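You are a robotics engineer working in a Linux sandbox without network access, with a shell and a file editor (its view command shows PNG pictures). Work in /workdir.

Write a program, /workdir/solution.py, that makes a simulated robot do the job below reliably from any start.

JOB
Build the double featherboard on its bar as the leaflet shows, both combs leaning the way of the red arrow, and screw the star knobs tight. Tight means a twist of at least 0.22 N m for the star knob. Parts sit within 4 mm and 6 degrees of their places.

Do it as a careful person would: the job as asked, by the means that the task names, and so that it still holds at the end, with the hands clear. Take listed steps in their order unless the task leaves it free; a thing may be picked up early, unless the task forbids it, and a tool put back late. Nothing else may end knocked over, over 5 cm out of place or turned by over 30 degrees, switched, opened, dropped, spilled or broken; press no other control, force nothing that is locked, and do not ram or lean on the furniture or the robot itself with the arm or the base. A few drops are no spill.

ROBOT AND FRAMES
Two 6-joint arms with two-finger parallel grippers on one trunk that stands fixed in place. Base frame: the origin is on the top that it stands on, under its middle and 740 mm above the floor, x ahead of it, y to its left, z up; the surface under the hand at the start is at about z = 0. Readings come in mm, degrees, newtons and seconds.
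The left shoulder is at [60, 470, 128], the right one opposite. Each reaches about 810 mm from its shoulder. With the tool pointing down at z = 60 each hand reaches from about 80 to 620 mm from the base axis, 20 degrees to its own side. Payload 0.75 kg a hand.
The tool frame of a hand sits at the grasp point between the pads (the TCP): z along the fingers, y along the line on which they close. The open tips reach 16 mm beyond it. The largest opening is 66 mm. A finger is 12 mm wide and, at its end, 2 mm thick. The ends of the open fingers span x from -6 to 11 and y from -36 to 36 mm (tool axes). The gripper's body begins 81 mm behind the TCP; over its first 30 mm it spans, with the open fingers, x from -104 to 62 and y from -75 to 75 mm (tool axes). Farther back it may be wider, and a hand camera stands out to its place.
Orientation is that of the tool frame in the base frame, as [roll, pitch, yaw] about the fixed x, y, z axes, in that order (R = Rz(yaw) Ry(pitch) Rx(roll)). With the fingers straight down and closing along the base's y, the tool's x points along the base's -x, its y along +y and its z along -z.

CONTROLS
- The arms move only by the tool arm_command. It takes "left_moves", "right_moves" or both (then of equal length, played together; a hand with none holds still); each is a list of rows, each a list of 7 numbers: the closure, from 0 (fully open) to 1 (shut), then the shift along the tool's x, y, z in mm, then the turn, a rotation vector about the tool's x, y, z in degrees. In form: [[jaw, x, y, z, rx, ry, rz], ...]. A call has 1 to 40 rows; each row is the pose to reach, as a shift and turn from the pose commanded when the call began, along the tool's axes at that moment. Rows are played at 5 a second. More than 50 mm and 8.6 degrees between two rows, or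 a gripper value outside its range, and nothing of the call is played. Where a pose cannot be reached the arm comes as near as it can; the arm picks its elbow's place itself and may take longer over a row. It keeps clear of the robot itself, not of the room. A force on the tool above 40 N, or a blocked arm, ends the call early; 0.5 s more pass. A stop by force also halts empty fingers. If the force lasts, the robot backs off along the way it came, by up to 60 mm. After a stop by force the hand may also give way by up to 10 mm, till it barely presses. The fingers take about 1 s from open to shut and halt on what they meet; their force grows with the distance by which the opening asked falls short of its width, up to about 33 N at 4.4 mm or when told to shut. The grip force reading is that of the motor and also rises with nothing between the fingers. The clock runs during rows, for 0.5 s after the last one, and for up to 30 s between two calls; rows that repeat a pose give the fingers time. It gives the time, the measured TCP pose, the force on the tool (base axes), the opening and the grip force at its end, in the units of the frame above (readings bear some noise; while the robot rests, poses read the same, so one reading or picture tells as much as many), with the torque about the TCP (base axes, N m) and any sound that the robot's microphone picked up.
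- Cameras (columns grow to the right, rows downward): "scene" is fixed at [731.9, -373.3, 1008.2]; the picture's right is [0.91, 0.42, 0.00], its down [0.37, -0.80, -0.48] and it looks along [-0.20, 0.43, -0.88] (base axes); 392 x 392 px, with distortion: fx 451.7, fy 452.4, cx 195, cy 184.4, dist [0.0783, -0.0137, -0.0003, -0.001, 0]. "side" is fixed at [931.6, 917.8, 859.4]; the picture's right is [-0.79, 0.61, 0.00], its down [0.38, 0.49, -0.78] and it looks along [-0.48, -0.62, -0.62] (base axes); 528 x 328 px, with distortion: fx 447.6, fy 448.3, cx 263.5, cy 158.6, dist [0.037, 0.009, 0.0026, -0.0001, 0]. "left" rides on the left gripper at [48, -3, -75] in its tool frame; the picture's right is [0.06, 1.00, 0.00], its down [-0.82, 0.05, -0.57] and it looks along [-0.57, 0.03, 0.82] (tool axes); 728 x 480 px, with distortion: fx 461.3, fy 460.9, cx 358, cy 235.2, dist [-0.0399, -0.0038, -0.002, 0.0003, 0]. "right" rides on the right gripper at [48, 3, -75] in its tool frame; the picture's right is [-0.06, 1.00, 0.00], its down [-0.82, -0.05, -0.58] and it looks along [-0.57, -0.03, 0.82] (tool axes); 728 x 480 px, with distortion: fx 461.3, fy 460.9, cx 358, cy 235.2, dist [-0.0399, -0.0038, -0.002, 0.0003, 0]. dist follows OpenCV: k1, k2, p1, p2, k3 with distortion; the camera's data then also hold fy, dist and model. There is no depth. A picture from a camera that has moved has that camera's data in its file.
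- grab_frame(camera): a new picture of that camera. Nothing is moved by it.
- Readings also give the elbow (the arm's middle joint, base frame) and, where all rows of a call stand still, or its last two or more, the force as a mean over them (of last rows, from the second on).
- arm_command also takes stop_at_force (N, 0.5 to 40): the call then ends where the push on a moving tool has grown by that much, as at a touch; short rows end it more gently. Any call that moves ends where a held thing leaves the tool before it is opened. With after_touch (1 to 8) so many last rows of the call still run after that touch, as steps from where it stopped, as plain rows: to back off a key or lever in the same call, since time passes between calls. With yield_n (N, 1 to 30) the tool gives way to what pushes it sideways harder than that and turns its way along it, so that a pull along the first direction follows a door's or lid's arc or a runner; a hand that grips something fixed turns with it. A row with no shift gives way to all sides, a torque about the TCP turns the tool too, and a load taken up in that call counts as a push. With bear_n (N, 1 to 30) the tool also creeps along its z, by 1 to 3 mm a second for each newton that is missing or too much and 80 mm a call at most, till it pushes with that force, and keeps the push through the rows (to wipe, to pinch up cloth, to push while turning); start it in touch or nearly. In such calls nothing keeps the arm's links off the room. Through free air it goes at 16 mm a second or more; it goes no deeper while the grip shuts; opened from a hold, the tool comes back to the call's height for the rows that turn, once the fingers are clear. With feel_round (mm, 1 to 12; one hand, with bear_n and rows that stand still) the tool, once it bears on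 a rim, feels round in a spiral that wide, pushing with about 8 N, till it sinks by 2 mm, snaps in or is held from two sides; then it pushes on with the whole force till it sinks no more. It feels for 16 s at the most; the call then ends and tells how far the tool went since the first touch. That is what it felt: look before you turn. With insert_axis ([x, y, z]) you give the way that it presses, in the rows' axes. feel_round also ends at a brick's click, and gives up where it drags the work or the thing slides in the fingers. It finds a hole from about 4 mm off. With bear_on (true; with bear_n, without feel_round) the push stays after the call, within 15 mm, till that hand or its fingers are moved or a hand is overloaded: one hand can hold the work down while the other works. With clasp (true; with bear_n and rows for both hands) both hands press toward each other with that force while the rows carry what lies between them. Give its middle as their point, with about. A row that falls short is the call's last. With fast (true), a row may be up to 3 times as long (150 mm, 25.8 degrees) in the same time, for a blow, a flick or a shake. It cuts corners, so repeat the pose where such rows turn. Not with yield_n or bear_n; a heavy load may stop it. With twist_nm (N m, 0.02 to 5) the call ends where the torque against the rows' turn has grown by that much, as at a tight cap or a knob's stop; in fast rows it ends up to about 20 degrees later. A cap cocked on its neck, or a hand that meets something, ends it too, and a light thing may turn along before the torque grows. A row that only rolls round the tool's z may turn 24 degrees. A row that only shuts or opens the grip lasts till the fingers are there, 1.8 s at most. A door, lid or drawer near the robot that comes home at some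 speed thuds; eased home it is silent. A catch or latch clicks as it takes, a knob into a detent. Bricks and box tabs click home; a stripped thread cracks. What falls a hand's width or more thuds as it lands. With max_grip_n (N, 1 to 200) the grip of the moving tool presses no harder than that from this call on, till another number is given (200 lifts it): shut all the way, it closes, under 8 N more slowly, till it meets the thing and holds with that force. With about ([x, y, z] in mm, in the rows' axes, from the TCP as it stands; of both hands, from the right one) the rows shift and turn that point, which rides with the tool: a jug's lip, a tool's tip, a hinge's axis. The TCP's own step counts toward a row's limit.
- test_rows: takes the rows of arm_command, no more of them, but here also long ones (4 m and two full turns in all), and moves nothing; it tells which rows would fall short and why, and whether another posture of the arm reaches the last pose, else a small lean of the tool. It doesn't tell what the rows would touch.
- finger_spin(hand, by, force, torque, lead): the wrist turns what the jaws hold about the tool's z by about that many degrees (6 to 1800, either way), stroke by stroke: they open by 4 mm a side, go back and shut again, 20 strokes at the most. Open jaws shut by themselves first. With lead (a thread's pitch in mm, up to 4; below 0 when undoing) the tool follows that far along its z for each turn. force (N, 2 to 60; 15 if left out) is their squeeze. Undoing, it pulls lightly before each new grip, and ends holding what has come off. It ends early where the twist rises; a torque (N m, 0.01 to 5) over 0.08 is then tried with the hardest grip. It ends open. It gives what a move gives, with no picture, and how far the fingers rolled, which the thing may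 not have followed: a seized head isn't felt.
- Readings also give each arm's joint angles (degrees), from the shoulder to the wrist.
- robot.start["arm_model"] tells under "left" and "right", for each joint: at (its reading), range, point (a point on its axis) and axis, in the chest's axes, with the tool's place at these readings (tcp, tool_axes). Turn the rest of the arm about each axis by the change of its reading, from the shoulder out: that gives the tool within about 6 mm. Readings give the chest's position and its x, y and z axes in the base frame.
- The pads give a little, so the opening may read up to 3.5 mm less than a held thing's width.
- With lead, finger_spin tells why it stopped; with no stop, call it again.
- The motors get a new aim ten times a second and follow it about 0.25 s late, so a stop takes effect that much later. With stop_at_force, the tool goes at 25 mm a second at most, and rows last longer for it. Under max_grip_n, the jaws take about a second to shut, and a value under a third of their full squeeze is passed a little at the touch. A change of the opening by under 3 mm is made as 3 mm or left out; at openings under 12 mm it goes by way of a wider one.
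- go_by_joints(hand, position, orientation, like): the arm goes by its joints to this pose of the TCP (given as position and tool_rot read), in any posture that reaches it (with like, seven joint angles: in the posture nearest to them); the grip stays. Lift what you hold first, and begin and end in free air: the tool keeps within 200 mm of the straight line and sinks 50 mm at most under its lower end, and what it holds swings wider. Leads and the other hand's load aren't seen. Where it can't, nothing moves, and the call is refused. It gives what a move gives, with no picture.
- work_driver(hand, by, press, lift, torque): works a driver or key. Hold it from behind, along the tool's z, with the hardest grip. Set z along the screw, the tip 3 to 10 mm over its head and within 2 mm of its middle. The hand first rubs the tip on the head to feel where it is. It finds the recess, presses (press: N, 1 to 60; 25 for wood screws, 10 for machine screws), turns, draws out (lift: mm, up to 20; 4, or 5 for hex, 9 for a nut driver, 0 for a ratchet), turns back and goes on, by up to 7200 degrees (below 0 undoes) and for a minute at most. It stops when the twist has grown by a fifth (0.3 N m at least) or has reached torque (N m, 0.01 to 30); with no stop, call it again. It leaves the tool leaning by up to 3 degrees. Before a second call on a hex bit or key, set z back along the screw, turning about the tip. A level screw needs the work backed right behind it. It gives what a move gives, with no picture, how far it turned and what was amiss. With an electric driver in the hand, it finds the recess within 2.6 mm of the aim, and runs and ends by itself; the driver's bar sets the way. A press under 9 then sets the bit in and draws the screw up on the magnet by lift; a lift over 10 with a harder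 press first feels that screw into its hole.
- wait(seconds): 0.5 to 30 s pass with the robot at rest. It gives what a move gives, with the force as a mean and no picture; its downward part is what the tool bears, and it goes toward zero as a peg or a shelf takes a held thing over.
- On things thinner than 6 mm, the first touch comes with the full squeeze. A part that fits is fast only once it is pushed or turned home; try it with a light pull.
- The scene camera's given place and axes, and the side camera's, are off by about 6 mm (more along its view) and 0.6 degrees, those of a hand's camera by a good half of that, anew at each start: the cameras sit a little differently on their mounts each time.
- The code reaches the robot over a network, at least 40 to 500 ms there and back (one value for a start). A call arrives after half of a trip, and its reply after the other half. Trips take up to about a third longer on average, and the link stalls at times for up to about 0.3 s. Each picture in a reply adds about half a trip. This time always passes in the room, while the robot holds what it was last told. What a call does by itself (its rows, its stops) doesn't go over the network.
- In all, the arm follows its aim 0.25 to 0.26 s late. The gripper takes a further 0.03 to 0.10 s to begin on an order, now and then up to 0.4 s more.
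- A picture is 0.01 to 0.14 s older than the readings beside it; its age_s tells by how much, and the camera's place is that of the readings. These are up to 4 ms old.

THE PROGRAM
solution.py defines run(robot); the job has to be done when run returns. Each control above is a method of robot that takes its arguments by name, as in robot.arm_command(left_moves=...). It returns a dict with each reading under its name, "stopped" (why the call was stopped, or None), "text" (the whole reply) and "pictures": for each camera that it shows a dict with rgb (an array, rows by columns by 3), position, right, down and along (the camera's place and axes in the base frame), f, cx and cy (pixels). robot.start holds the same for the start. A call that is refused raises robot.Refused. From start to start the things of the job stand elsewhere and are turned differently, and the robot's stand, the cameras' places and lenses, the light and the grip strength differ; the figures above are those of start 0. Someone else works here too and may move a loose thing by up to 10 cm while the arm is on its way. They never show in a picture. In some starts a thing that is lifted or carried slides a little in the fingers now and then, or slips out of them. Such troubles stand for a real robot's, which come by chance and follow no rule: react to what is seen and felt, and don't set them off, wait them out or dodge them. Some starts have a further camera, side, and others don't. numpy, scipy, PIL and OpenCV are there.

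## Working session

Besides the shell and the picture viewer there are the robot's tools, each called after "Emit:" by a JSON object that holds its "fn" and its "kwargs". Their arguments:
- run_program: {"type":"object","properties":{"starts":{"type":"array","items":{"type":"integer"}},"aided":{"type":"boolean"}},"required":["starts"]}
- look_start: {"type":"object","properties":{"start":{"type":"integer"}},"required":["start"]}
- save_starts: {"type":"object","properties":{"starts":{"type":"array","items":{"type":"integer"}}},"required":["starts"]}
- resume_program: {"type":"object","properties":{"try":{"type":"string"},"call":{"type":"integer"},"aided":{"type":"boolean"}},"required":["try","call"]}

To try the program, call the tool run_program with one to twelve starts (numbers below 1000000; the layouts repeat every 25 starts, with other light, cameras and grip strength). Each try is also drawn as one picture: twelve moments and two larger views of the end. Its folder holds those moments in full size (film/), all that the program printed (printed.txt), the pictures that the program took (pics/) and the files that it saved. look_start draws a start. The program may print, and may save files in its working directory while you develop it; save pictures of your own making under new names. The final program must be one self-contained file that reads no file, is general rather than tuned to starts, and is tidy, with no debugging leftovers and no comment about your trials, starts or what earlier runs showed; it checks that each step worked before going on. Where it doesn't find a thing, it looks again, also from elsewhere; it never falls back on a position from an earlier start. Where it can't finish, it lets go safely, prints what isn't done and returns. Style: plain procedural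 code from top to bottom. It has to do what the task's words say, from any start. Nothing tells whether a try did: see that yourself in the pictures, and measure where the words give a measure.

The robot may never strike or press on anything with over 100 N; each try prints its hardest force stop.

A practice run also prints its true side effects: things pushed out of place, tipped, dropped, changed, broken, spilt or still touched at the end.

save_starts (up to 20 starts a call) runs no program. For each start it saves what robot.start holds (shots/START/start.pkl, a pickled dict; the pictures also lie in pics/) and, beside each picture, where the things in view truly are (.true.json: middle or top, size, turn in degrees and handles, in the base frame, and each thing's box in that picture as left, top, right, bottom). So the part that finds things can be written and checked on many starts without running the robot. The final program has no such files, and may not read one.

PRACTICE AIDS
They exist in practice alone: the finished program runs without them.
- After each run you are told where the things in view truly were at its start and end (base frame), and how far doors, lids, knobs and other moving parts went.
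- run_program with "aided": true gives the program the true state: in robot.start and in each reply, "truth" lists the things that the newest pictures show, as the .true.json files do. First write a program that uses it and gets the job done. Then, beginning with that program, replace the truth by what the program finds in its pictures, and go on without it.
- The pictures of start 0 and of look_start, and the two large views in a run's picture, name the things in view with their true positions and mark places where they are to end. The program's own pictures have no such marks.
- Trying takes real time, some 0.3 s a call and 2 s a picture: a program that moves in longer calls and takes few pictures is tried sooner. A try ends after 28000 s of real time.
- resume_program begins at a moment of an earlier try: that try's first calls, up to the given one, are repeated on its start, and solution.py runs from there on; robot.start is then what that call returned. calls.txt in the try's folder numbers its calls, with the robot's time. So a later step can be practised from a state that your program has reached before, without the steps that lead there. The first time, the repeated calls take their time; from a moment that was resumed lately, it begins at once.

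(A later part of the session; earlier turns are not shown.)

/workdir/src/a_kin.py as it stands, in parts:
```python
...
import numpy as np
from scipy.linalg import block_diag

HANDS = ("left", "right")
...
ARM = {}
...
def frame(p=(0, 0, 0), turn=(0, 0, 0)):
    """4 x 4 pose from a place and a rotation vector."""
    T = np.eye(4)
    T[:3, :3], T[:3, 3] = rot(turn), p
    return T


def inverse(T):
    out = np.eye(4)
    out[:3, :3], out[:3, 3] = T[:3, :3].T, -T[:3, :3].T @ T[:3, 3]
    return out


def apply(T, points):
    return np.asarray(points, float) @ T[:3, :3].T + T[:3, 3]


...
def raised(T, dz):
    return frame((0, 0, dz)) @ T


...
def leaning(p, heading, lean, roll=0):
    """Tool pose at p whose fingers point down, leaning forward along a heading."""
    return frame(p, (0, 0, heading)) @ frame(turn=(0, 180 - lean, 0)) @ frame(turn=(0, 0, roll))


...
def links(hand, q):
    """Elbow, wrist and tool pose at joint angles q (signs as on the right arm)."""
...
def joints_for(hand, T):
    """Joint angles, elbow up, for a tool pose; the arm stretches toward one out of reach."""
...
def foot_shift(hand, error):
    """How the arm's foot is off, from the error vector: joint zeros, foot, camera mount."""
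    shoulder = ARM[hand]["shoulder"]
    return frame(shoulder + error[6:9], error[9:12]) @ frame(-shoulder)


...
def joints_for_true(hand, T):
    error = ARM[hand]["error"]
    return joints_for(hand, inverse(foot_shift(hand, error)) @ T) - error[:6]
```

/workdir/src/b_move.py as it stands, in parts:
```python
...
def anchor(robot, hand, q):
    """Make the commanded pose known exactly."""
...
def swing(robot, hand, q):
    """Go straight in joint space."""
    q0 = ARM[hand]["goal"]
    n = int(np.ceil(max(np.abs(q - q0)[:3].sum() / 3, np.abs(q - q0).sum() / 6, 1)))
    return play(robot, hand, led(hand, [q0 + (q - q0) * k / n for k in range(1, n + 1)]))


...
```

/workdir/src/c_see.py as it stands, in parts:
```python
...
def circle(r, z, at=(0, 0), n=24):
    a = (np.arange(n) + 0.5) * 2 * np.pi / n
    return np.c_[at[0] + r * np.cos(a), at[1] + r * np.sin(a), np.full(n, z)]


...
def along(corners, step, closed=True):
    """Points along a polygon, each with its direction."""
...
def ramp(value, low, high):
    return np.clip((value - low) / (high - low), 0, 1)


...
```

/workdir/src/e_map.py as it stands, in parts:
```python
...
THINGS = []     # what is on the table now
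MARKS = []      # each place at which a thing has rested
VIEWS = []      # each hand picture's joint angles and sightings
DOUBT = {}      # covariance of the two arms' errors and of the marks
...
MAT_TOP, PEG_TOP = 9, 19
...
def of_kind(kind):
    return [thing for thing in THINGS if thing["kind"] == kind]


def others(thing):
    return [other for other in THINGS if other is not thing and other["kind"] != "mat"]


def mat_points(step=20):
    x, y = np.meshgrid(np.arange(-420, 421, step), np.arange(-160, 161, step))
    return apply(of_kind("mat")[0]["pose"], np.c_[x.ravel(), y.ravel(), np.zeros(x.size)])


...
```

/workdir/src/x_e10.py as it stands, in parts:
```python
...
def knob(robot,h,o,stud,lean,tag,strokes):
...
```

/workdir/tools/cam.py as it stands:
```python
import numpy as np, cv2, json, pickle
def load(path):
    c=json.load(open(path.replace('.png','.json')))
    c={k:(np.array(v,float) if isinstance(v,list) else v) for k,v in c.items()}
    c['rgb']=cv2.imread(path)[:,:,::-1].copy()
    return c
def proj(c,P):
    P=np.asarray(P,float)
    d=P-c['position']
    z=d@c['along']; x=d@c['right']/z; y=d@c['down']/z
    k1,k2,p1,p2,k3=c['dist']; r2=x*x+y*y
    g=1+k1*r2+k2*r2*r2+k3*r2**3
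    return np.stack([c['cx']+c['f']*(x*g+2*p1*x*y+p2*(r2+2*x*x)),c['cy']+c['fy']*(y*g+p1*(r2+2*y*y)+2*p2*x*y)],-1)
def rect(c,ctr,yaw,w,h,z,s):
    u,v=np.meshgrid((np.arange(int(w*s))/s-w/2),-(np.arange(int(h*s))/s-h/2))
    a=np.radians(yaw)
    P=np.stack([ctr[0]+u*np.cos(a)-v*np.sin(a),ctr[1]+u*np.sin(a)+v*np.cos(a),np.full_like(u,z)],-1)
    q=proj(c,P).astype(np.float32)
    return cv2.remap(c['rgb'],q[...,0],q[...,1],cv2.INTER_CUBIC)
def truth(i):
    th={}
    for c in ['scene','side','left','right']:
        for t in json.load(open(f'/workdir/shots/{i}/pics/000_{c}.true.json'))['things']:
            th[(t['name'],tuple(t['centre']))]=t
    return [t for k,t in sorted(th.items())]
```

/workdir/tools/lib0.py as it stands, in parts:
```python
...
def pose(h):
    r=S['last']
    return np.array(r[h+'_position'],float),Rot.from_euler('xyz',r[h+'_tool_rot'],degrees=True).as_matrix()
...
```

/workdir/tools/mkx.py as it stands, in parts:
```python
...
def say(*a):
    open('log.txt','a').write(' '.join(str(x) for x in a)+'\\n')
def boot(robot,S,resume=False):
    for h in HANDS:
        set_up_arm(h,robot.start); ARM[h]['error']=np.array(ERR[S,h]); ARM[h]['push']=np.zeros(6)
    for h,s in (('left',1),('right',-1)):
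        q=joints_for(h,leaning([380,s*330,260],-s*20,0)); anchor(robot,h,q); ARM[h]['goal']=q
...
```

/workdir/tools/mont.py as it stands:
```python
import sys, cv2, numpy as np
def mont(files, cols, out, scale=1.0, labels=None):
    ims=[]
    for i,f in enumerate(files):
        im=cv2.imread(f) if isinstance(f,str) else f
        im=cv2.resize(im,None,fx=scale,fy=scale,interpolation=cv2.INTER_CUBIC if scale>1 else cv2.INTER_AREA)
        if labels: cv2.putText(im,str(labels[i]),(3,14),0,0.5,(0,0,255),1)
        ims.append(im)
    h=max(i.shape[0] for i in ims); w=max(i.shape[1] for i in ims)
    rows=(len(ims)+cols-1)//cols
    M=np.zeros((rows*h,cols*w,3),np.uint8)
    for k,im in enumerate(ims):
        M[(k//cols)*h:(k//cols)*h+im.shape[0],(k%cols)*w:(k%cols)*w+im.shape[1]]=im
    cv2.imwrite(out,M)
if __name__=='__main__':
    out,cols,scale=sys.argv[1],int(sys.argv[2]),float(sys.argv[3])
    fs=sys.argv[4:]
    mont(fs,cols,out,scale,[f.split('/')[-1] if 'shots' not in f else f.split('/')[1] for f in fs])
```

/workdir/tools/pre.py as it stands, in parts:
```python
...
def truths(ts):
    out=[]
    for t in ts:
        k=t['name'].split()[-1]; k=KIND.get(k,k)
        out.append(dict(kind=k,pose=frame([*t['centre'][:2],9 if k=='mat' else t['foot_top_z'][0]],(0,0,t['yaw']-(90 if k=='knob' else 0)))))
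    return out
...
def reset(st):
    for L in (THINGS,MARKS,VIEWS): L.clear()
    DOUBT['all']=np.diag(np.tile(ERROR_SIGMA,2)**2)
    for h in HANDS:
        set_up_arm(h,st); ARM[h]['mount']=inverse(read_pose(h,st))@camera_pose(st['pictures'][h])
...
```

View /workdir/view/m.png

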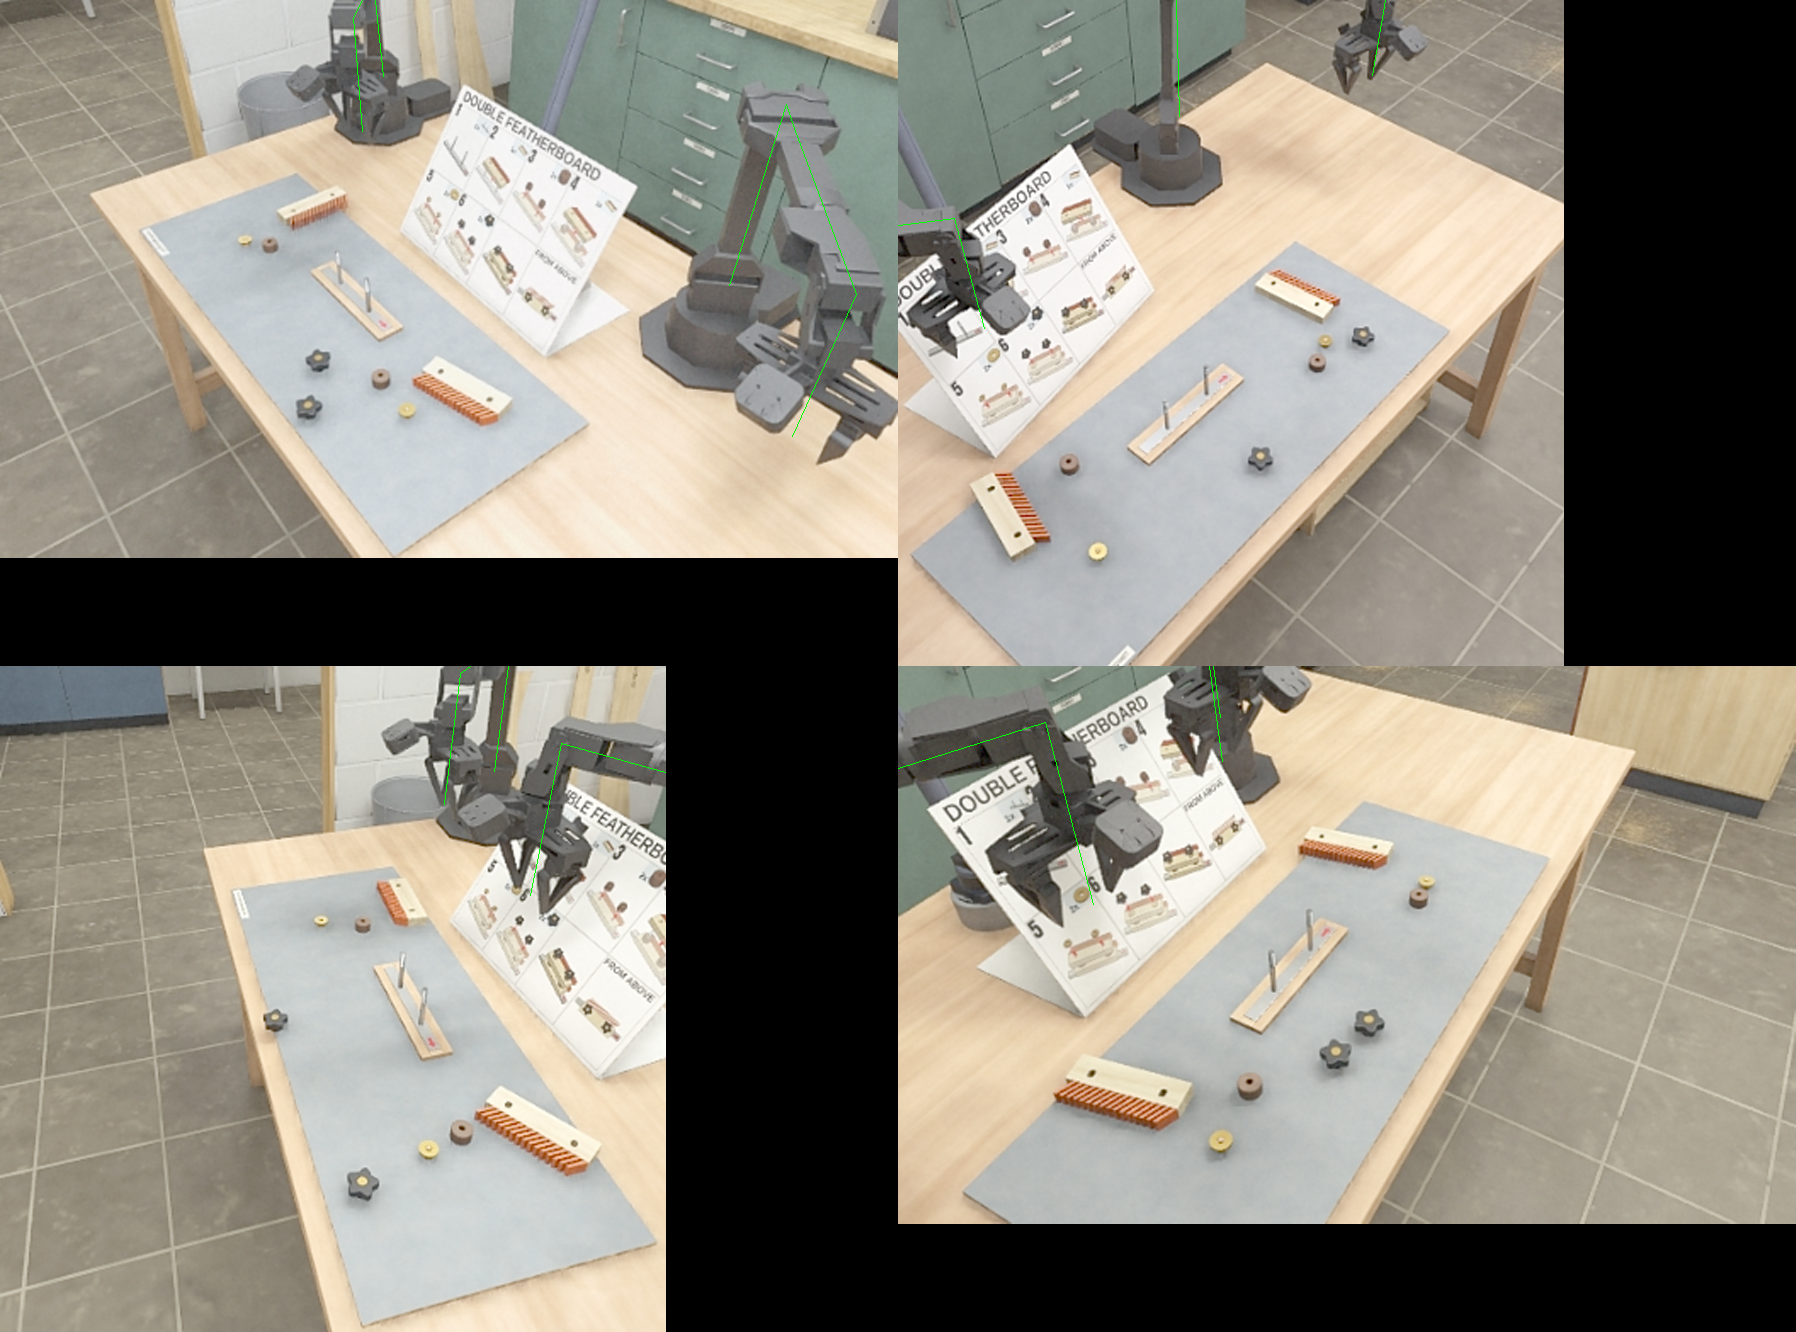

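```bash
cd /workdir; cat > src/f_plan.py <<'E'


# ---------------------------------------------------------------- planning

# Height of the grip over a part's foot, its depth in the fingers, the opening, and the width read when held.
GRIP = {"comb": (12, 9, 66, 57.0), "spacer": (12, 9, 42, 26.8), "washer": (1.5, 9, 38, 22.6), "knob": (16, 5, 54, 35.5)}
SPINS = {"comb": [0], "spacer": range(0, 360, 15), "washer": range(0, 360, 15), "knob": range(0, 360, 72)}
BACK_OFF = 60
HOVER = 30


def wire(*boxes, step=14):
    return np.vstack([along(b, step)[:, :3] for b in boxes] + list(boxes))


HAND_BODY = wire(box(-19, 19, -75, 75, -75), box(-19, 19, -75, 75, -100), box(40, 62, -14, 14, -73),
                 box(40, 62, -14, 14, -93), box(-105, -62, -23, 23, -95), box(-122, -80, -23, 23, -140))
FINGER = wire(*[box(-x, x, 0, y, z) for z, x, y in
                ((16, 5.5, 2), (8, 8, 5), (-2, 12, 10), (-14, 16, 15), (-29, 21, 21), (-45, 27, 30), (-60, 19, 45))], step=9)


def obstacles(things):
    """The faces of these things' convex pieces, and where each piece's faces begin."""
    pieces = [apply(thing["pose"], solid) for thing in things for _, solid in SOLIDS[thing["kind"]]]
    faces = [np.unique(ConvexHull(piece).equations.round(3), axis=0) for piece in pieces + PEGS]
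    return np.vstack(faces), np.cumsum([0] + [len(f) for f in faces[:-1]])


def distances(points, walls):
    faces, firsts = walls
    return np.maximum.reduceat(points @ faces[:, :3].T + faces[:, 3], firsts, axis=1).min(1)


def room(hand, q, opening, walls, load=None):
    """How much room is left round the fingers and their load, and round the rest of the arm."""
    arm = ARM[hand]
    elbow, wrist, T = links(hand, q + arm["error"][:6])
    foot, share = foot_shift(hand, arm["error"]), np.linspace(0, 1, 13)[:, None]
    limbs = [(arm["shoulder"] + (elbow - arm["shoulder"]) * share, 62), (elbow + (wrist - elbow) * share, 58),
             (apply(T, [[0, 0, z] for z in (-170, -145, -120)]), 42), (apply(T, HAND_BODY), 5)]
    spare = min((np.minimum(distances(apply(foot, p), walls), p[:, 2] - MAT_TOP) - r).min() for p, r in limbs)
    tips = FINGER + [0, opening / 2, 0]
    tips = [tips, tips * [1, -1, 1]]
    if load:
        tips += [apply(load["grip"], outline(load["kind"]))]
    return distances(apply(foot @ T, np.vstack(tips)), walls).min(), spare


def outline(kind):
    """Points all over a part's outside."""
    if kind == "comb":
        return wire(box(-70, 70, -29, 29, 0), box(-70, 70, -10, 10, 0), box(-70, 70, -29, 29, 18), step=10)
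    radius, height = {"spacer": (14, 18), "washer": (12, 3), "knob": (20, 22)}[kind]
    return np.vstack([circle(radius, 0, n=12), circle(radius, height, n=12), [[0, 0, 0]]])


def posture_cost(hand, q):
    span = np.linalg.norm(links(hand, q)[1] - ARM[hand]["shoulder"])
    if not (250 < span < 596 and abs(q[0]) < 100 and abs(q[3]) < 80 and 8 < q[4] < 120 and abs(q[5]) < 165):
        return np.inf
    return 2 * ramp(span, 560, 596) + abs(q[3]) / 60 + abs(q[5]) / 120 + ramp(q[4], 25, 8) + ramp(q[4], 95, 120)


def cost_of(hand, poses, opening, walls, load=None, gap=2):
    """How awkward these tool poses are; infinite if one is out of reach or too near something."""
    qs = [joints_for_true(hand, T) for T in poses]
    cost = max(posture_cost(hand, q) for q in qs)
    for q in qs if cost < np.inf else []:
        at_tips, spare = room(hand, q, opening, walls, load)
        if at_tips < gap or spare < 0:
            return np.inf
        cost += (2 * ramp(at_tips, gap + 8, gap) + 2 * ramp(spare, 25, 0)) / len(qs)
    return cost


def grips(kind):
    """Tool poses in a part's frame that hold it well, each with a cost."""
    height, depth = GRIP[kind][:2]
    for lean in range(0, 61, 5):
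        for side in (1, -1) if kind in ("comb", "knob") else (-1,):
            point = {"comb": (15 * side, 0, height), "knob": (0, 1.4, height)}.get(kind, (0, 0, height))
            yield abs(lean - 25) / 15, leaning(point, 90 + 90 * side, lean) @ frame((0, 0, -depth))


def backed(T, by=BACK_OFF):
    return T @ frame((0, 0, -by))


def best_spin(hand, kind, P, G, walls, way, spins=None):
    """The cheapest of the turns that leave a part at P looking the same: its cost and the part's pose."""
    options = [P @ frame(turn=(0, 0, a)) for a in spins or SPINS[kind]]
    options = sorted([(posture_cost(hand, joints_for_true(hand, A @ G)), k) for k, A in enumerate(options)
                      if A[:3, :3] @ G[:3, 2] @ (P[:3, 3] - ARM[hand]["shoulder"]) > -250])[:7], options
    best = np.inf, P
    for lowest, k in options[0]:
        if lowest < best[0]:
            best = min(best, (cost_of(hand, way(options[1][k] @ G), GRIP[kind][2], walls), options[1][k]),
                       key=lambda option: option[0])
    return best


def on_mat(T):
    return [T, backed(T, 25), backed(T), raised(T, 35)]


def on_studs(seat):
    lift = of_kind("bar")[0]["pose"][2, 3] + STUD_TOP + HOVER - seat[2, 3]
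    return lambda T: [T, backed(T), raised(T, lift)]


def options_at(kind, P, walls, way, choices, spins=None):
    """Those of the (hand, grip) choices that work for a part at P, with cost and pose."""
    found = {key: best_spin(key[0], kind, P, G, walls, way, spins) for key, (_, G) in choices.items()}
    return {key: option for key, option in found.items() if option[0] < np.inf}


def free_spots(kind, near, walls):
    """Poses on the mat at which a part would lie well clear of the rest, the nearest first."""
    mat, points = of_kind("mat")[0]["pose"], outline(kind)
    for p in sorted(mat_points(40), key=lambda p: np.linalg.norm(p - near)):
        for yaw in range(0, 360, 30) if kind == "comb" else (0,):
            P = frame(p, (0, 0, yaw))
            inside = (np.abs(apply(inverse(mat) @ P, points)[:, :2]) < [415, 155]).all()
            if inside and distances(apply(P, points), walls).min() > 25:
                yield P


def plan_for(thing, seat):
    """How to take a part to its seat, or else to a spot on the mat from which that can be done."""
    kind, walls = thing["kind"], obstacles(others(thing))
    choices = {(hand, k): grip for hand in HANDS for k, grip in enumerate(grips(kind))}
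    takes = options_at(kind, thing["pose"], walls, on_mat, choices)
    gives = options_at(kind, seat, walls, on_studs(seat), choices, None if kind == "comb" else SPINS["spacer"])
    plans = [(choices[key][0] + takes[key][0] + gives[key][0], key, gives[key][1], True) for key in takes if key in gives]
    if takes and gives and min([plan[0] for plan in plans] + [np.inf]) > 7:
        lasts = sorted(gives, key=lambda key: choices[key][0] + gives[key][0])
        firsts = sorted(takes, key=lambda key: choices[key][0] + takes[key][0])
        lasts, firsts = [{key: choices[key] for key in keys[:8]} for keys in (lasts, firsts)]
        enough = len(plans) + 12
        for P in free_spots(kind, 0.7 * thing["pose"][:3, 3] + 0.3 * seat[:3, 3], walls):
            again = options_at(kind, P, walls, on_mat, lasts)
            drops = options_at(kind, P, walls, on_mat, firsts, None if kind == "comb" else SPINS["spacer"]) if again else {}
            if drops:
                rest = min(choices[key][0] + again[key][0] + gives[key][0] for key in again)
                key = min(drops, key=lambda key: choices[key][0] + takes[key][0] + drops[key][0])
                plans.append((4 + rest + 0.3 * (takes[key][0] + drops[key][0]), key, drops[key][1], False))
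            if len(plans) >= enough:
                break
    if not plans:
        return {"cost": np.inf}
    cost, key, to, final = min(plans, key=lambda plan: plan[0])
    return {"cost": cost, "thing": thing, "hand": key[0], "grip": choices[key][1], "to": to, "final": final,
            "spin": inverse(thing["pose"]) @ takes[key][1]}


def plan_strokes(knob):
    """The hand, grip and first pose with which a knob on its stud is best turned by a fifth of a turn."""
    walls, plans = obstacles(others(knob)), []
    for hand in HANDS:
        for cost, G in grips("knob"):
            for spin in SPINS["knob"]:
                arc = [knob["pose"] @ frame(turn=(0, 0, spin - a)) @ G for a in (0, 24, 48, 72)]
                plans.append((cost + cost_of(hand, arc + [backed(arc[0])], GRIP["knob"][2], walls), hand, G, spin))
    return min(plans, key=lambda plan: plan[0])


def seats():
    """Each part's kind and its pose in the bar's frame, in the leaflet's order."""
    steps = [("comb", 9.6), ("spacer", 27.6), ("comb", 45.6), ("washer", 63.6), ("knob", 74)]
    return [(kind, frame((x, -SLOT_Y * (kind == "comb"), z)))
            for kind, z in steps for x in ((0,) if kind == "comb" else (STUD, -STUD))]
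E
sed -i 's/^from scipy.linalg import block_diag/from scipy.linalg import block_diag\nfrom scipy.spatial import ConvexHull/' src/a_kin.py
sed -i 's/^VIEWS = \[\] /PEGS = []       # the pegs on which washers were found\nVIEWS = [] /' src/e_map.py
sed -i 's/for L in (THINGS,MARKS,VIEWS)/for L in (THINGS,MARKS,VIEWS,PEGS)/' tools/pre.py
cat > tools/d1.py <<'E'
exec(open('/workdir/tools/pre.py').read())
from cam import truth
def job(i):
    st=pickle.load(open(f'shots/{i}/start.pkl','rb')); reset(st); t0=time.time()
    for t in truths(truth(i)): THINGS.append(t)
    bar=of_kind('bar')[0]['pose']; out=[]
    if len(THINGS)!=11: out.append('only %d'%len(THINGS))
    lean=lambda G:round(np.degrees(np.arccos(-G[2,2])))
    for kind,S in seats():
        seat=bar@S; s=kind[0]+':'
        for k in range(3):
            p=min([plan_for(t,seat) for t in of_kind(kind) if 'built' not in t]+[{'cost':np.inf}],key=lambda p:p['cost'])
            if p['cost']==np.inf: s+='FAIL'; break
            s+='%s%d/%.0f%s'%(p['hand'][0],lean(p['grip']),p['cost'],'' if p['final'] else '>'); p['thing']['pose']=p['to']
            if p['final']: p['thing']['built']=1; break
        if kind=='knob' and p['cost']<np.inf:
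            c,h,G,sp=plan_strokes(p['thing']); s+='[%s%d/%.0f]'%(h[0],lean(G),c)
        out.append(s)
    return '%2d %.0fs '%(i,time.time()-t0)+' '.join(out)
from multiprocessing import Pool
for r in Pool(2).imap(job,range(25)): print(r)
E
OMP_NUM_THREADS=1 python3 tools/d1.py
```

```text
 0 37s c:r30/5 s:r35/4 s:l25/7>r40/2 c:FAIL w:r35/3 w:l25/6>r40/2 k:l45/6[r50/5] k:FAIL
 1 11s c:l25/4 s:l25/1 s:r35/3 c:r45/6 w:FAIL w:FAIL k:l30/1[l25/1] k:l50/7[l40/3]
 2 13s c:l25/3 s:l25/1 s:r35/2 c:FAIL w:l25/0 w:r30/2 k:l25/0[l25/1] k:r50/4[l25/2]
 3 4s c:l25/4 s:l25/1 s:r35/2 c:r40/6 w:FAIL w:FAIL k:l30/1[l25/1] k:r30/1[r40/2]
 4 11s c:l25/3 s:l25/1 s:r35/2 c:r40/6 w:FAIL w:FAIL k:l25/1[l25/1] k:r35/3[r45/3]
 5 25s c:r25/11>r45/6 s:r45/6 s:FAIL c:FAIL w:r45/5 w:FAIL k:r50/5[l0/inf] k:r50/4[r40/2]
 6 23s c:l25/4 s:l25/1 s:r40/6 c:FAIL w:l25/0 w:r40/4 k:l25/0[l25/1] k:r35/2[l35/3]
 7 7s c:l25/5 s:l25/1 s:r30/4 c:r15/11>r45/6 w:FAIL w:FAIL k:l25/0[l25/1] k:l55/7>l35/1[l40/3]
 8 11s c:l25/3 s:l25/1 s:r35/2 c:r10/10>r45/6 w:FAIL w:FAIL k:l55/6[l25/1] k:r40/3[l0/inf]
 9 9s c:l25/5 s:l25/1 s:r30/2 c:r40/6 w:FAIL w:FAIL k:l40/2[l25/1] k:FAIL
10 28s c:r45/6 s:r45/6 s:FAIL c:FAIL w:r45/5 w:FAIL k:r50/5[l0/inf] k:FAIL
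11 4s c:l25/4 s:l25/1 s:r35/2 c:r40/6 w:FAIL w:FAIL k:l30/1[l25/1] k:l45/4[r40/4]
12 14s c:l25/3 s:l25/1 s:r30/2 c:r40/7 w:FAIL w:FAIL k:l25/1[l25/1] k:l45/5[l25/2]
13 12s c:l25/3 s:l25/2 s:r35/2 c:r5/10>r40/5 w:FAIL w:FAIL k:l40/5[l25/2] k:r45/3[r45/3]
14 25s c:r15/11>r40/7 s:r45/6 s:FAIL c:FAIL w:r45/5 w:FAIL k:r45/4[l0/inf] k:FAIL
15 4s c:r25/4 s:l35/2 s:r25/1 c:l45/6 w:FAIL w:FAIL k:l35/2[l40/3] k:r45/4[r25/1]
16 10s c:l25/3 s:l25/1 s:r35/2 c:r40/6 w:FAIL w:FAIL k:l25/1[l25/1] k:l30/2[l35/3]
17 9s c:l30/4 s:l25/1 s:r30/2 c:r40/6 w:FAIL w:FAIL k:l45/5[l25/1] k:r35/1[r40/2]
18 10s c:l20/4 s:l25/1 s:r35/2 c:r40/6 w:FAIL w:FAIL k:l25/0[l25/1] k:l40/3[r45/3]
19 5s c:l30/4 s:l25/1 s:r35/3 c:r40/6 w:FAIL w:FAIL k:l40/3[l25/1] k:r50/6[r40/2]
20 14s c:l20/2 s:l25/1 s:r30/3 c:r20/9>l40/5 w:FAIL w:FAIL k:l25/0[l25/1] k:r55/6[l25/1]
21 9s c:l25/4 s:l25/1 s:r30/2 c:r40/6 w:FAIL w:FAIL k:l40/2[l25/1] k:l45/5[l40/3]
22 6s c:l5/8>l25/3 s:l25/1 s:r30/2 c:r40/8 w:FAIL w:FAIL k:r50/5[l25/1] k:FAIL
23 11s c:l25/4 s:l25/1 s:r30/2 c:r20/10>r40/5 w:FAIL w:FAIL k:l40/3[l25/1] k:r35/1[l40/4]
24 11s c:l25/3 s:l25/1 s:r35/2 c:r40/7 w:FAIL w:FAIL k:l40/4[l25/1] k:r50/5[l25/2]
```

```bash
cd /workdir; cat > src/x_leaf.py <<'E'
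def run(robot):
    boot(robot,0); h='left'
    q=joints_for('right',leaning([280,-560,280],-20,0)); anchor(robot,'right',q)
    def grey():
        p=robot.grab_frame(camera='scene')['pictures']['scene']; return cv2.cvtColor(p['rgb'],cv2.COLOR_RGB2GRAY)
    for b in (-34,-40,-46,-52,-60,-72):
        Q=lambda a:np.array([b,a,95-a,0,25,0.])
        swing(robot,h,np.r_[ARM[h]['goal'][0],Q(10)[1:]]); swing(robot,h,Q(10)); a0={-34:38,-40:28}.get(b,20); swing(robot,h,Q(a0))
        g0=grey(); m=np.zeros_like(g0); cv2.fillConvexPoly(m,np.array([[5,110],[75,30],[130,110],[40,190]]),1); m[cv2.erode(g0,np.ones((9,9)))>250]=0; m[cv2.blur(g0,(15,15))<150]=0
        P=cv2.goodFeaturesToTrack(g0,60,.05,4,mask=m)
        for a in np.arange(a0+1,62,1.):
            swing(robot,h,Q(a)); g=grey(); P1,ok,_=cv2.calcOpticalFlowPyrLK(g0,g,P,None,winSize=(11,11))
            d=np.median(np.linalg.norm((P1-P)[:,0],axis=1))
            if d>.25: break
        say(b,a,round(d,2),len(P),(ARM[h]['q']+ARM[h]['error'][:6]).round(2).tolist())
    swing(robot,h,Q(10))
E
python3 tools/mkx.py src/x_leaf.py
```

```text
(no output)
```

Emit:
{"fn": "run_program", "kwargs": {"starts": [0], "aided": true}}

```text
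start 0: the program ran to its end; ended at 191 s after 248 calls; force stops 0; side effects: none; picture: runs/026_start0/film.png
truly, at the start (base frame, mm): ash featherboard middle [372.0, -232.0, 18.0], turned 2.0 degrees; ash featherboard middle [445.0, 324.0, 18.0], turned -75.0 degrees; walnut spacer middle [500.0, -175.0, 18.0], turned 175.0 degrees; thick brass washer middle [530.0, -215.0, 21.0], turned 90.0 degrees; walnut spacer middle [525.0, 230.0, 18.0], turned 90.0 degrees; thick brass washer middle [530.0, 305.0, 21.0], turned 90.0 degrees; star knob middle [583.0, 146.0, 20.0], turned 35.0 degrees; star knob middle [640.0, 219.0, 20.0], turned 154.0 degrees; mitre slot bar middle [455.0, 45.0, 49.0], turned 90.0 degrees; featherboard leaflet middle [185.0, 130.0, 133.0], turned 88.0 degrees; featherboard kit board middle [500.0, 45.0, 12.0], turned 90.0 degrees
truly, at the end (base frame, mm): ash featherboard middle [372.0, -232.0, 18.0], turned 2.0 degrees; ash featherboard middle [445.0, 324.0, 18.0], turned -75.0 degrees; walnut spacer middle [500.0, -175.0, 18.0], turned 175.0 degrees; thick brass washer middle [530.0, -215.0, 21.0], turned 90.0 degrees; walnut spacer middle [525.0, 230.0, 18.0], turned 90.0 degrees; thick brass washer middle [530.0, 305.0, 21.0], turned 90.0 degrees; star knob middle [583.0, 146.0, 20.0], turned 35.0 degrees; star knob middle [640.0, 219.0, 20.0], turned 154.0 degrees; featherboard leaflet middle [185.0, 130.0, 133.0], turned 88.0 degrees; mitre slot bar middle [455.0, 45.0, 49.0], turned 90.0 degrees; featherboard kit board middle [500.0, 45.0, 12.0], turned 90.0 degrees
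```

```bash
cd /workdir; cat runs/026_start0/log.txt; python3 tools/mont.py view/m.png 3 1.5 $(ls runs/026_start0/pics/*scene.png | awk 'NR%19==2' | head -6)
```

```text
-34 61.0 0.04 60 [-34.67, 60.42, 34.65, 1.74, 22.67, -1.81]
-40 61.0 0.14 60 [-40.51, 61.07, 33.49, 0.83, 23.07, -1.06]
-46 42.0 0.27 60 [-46.5, 41.61, 53.45, 1.73, 22.68, -1.91]
-52 28.0 0.26 58 [-52.56, 27.65, 67.66, 1.3, 22.72, -1.31]
-60 24.0 0.52 36 [-60.32, 23.68, 71.46, 1.34, 22.78, -1.13]
-72 40.0 4.98 60 [-72.48, 39.64, 55.48, 1.87, 22.71, -1.73]
```

View /workdir/view/m.png

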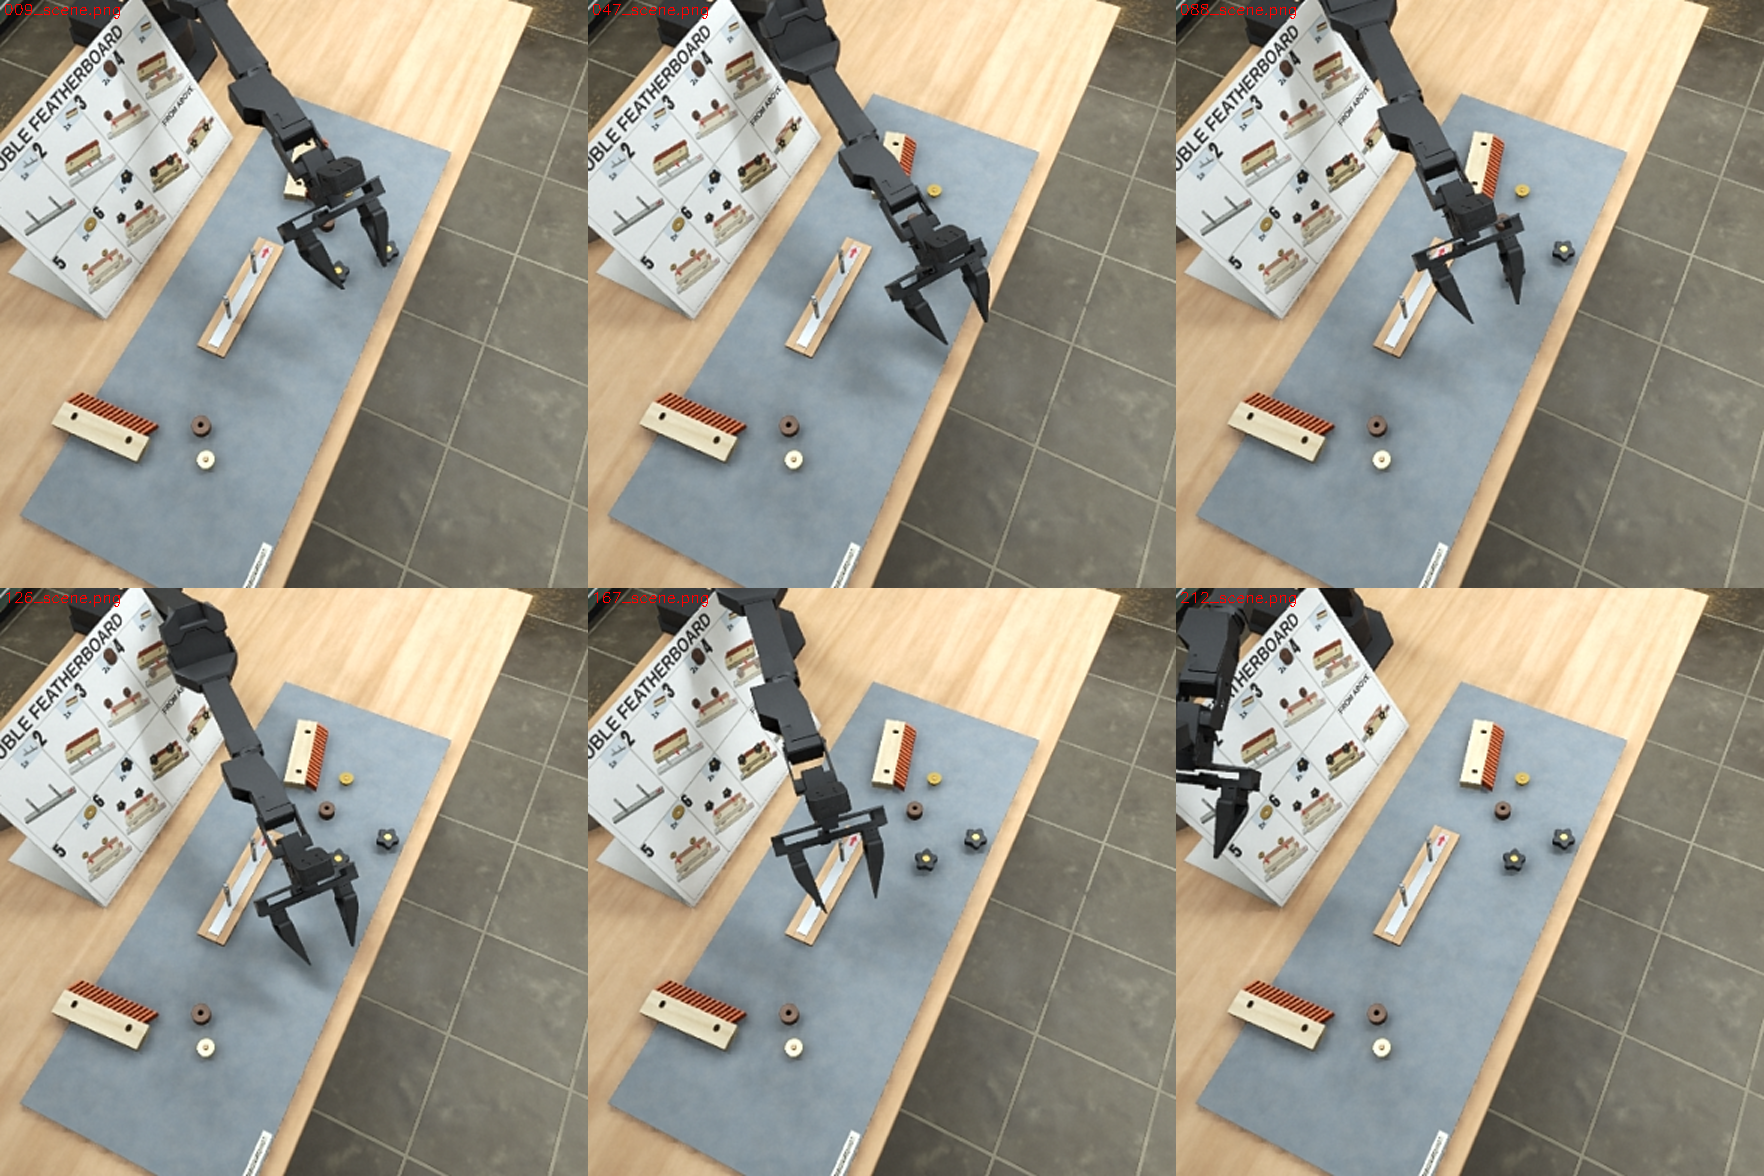

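```bash
cd /workdir; ls; wc -l src/*.py tools/*.py
```

```text
pics
runs
shots
solution.py
src
start0
tools
view
   140 src/a_kin.py
   106 src/b_move.py
   233 src/c_see.py
    62 src/d_fit.py
   205 src/e_map.py
   171 src/f_plan.py
    29 src/x_data.py
    24 src/x_e1.py
   106 src/x_e10.py
    46 src/x_e2.py
    71 src/x_e3.py
    55 src/x_e4.py
    49 src/x_e5.py
    13 src/x_e6.py
    14 src/x_e7.py
    91 src/x_e8.py
    24 src/x_e9.py
    38 src/x_ident.py
    53 src/x_ident2.py
    16 src/x_leaf.py
    11 tools/a1.py
    54 tools/a2.py
    48 tools/a3.py
    22 tools/a4.py
    21 tools/a5.py
    10 tools/a6.py
    17 tools/b1.py
    31 tools/b2.py
     9 tools/c1.py
    15 tools/c2.py
     8 tools/c3.py
     9 tools/c4.py
    13 tools/c5.py
    13 tools/c6.py
    16 tools/c7.py
    14 tools/c8.py
    20 tools/c9.py
    25 tools/cam.py
    21 tools/d1.py
   123 tools/fit0.py
    31 tools/lib0.py
    30 tools/mkx.py
    18 tools/mont.py
    13 tools/plot.py
    52 tools/pre.py
  2190 total
```

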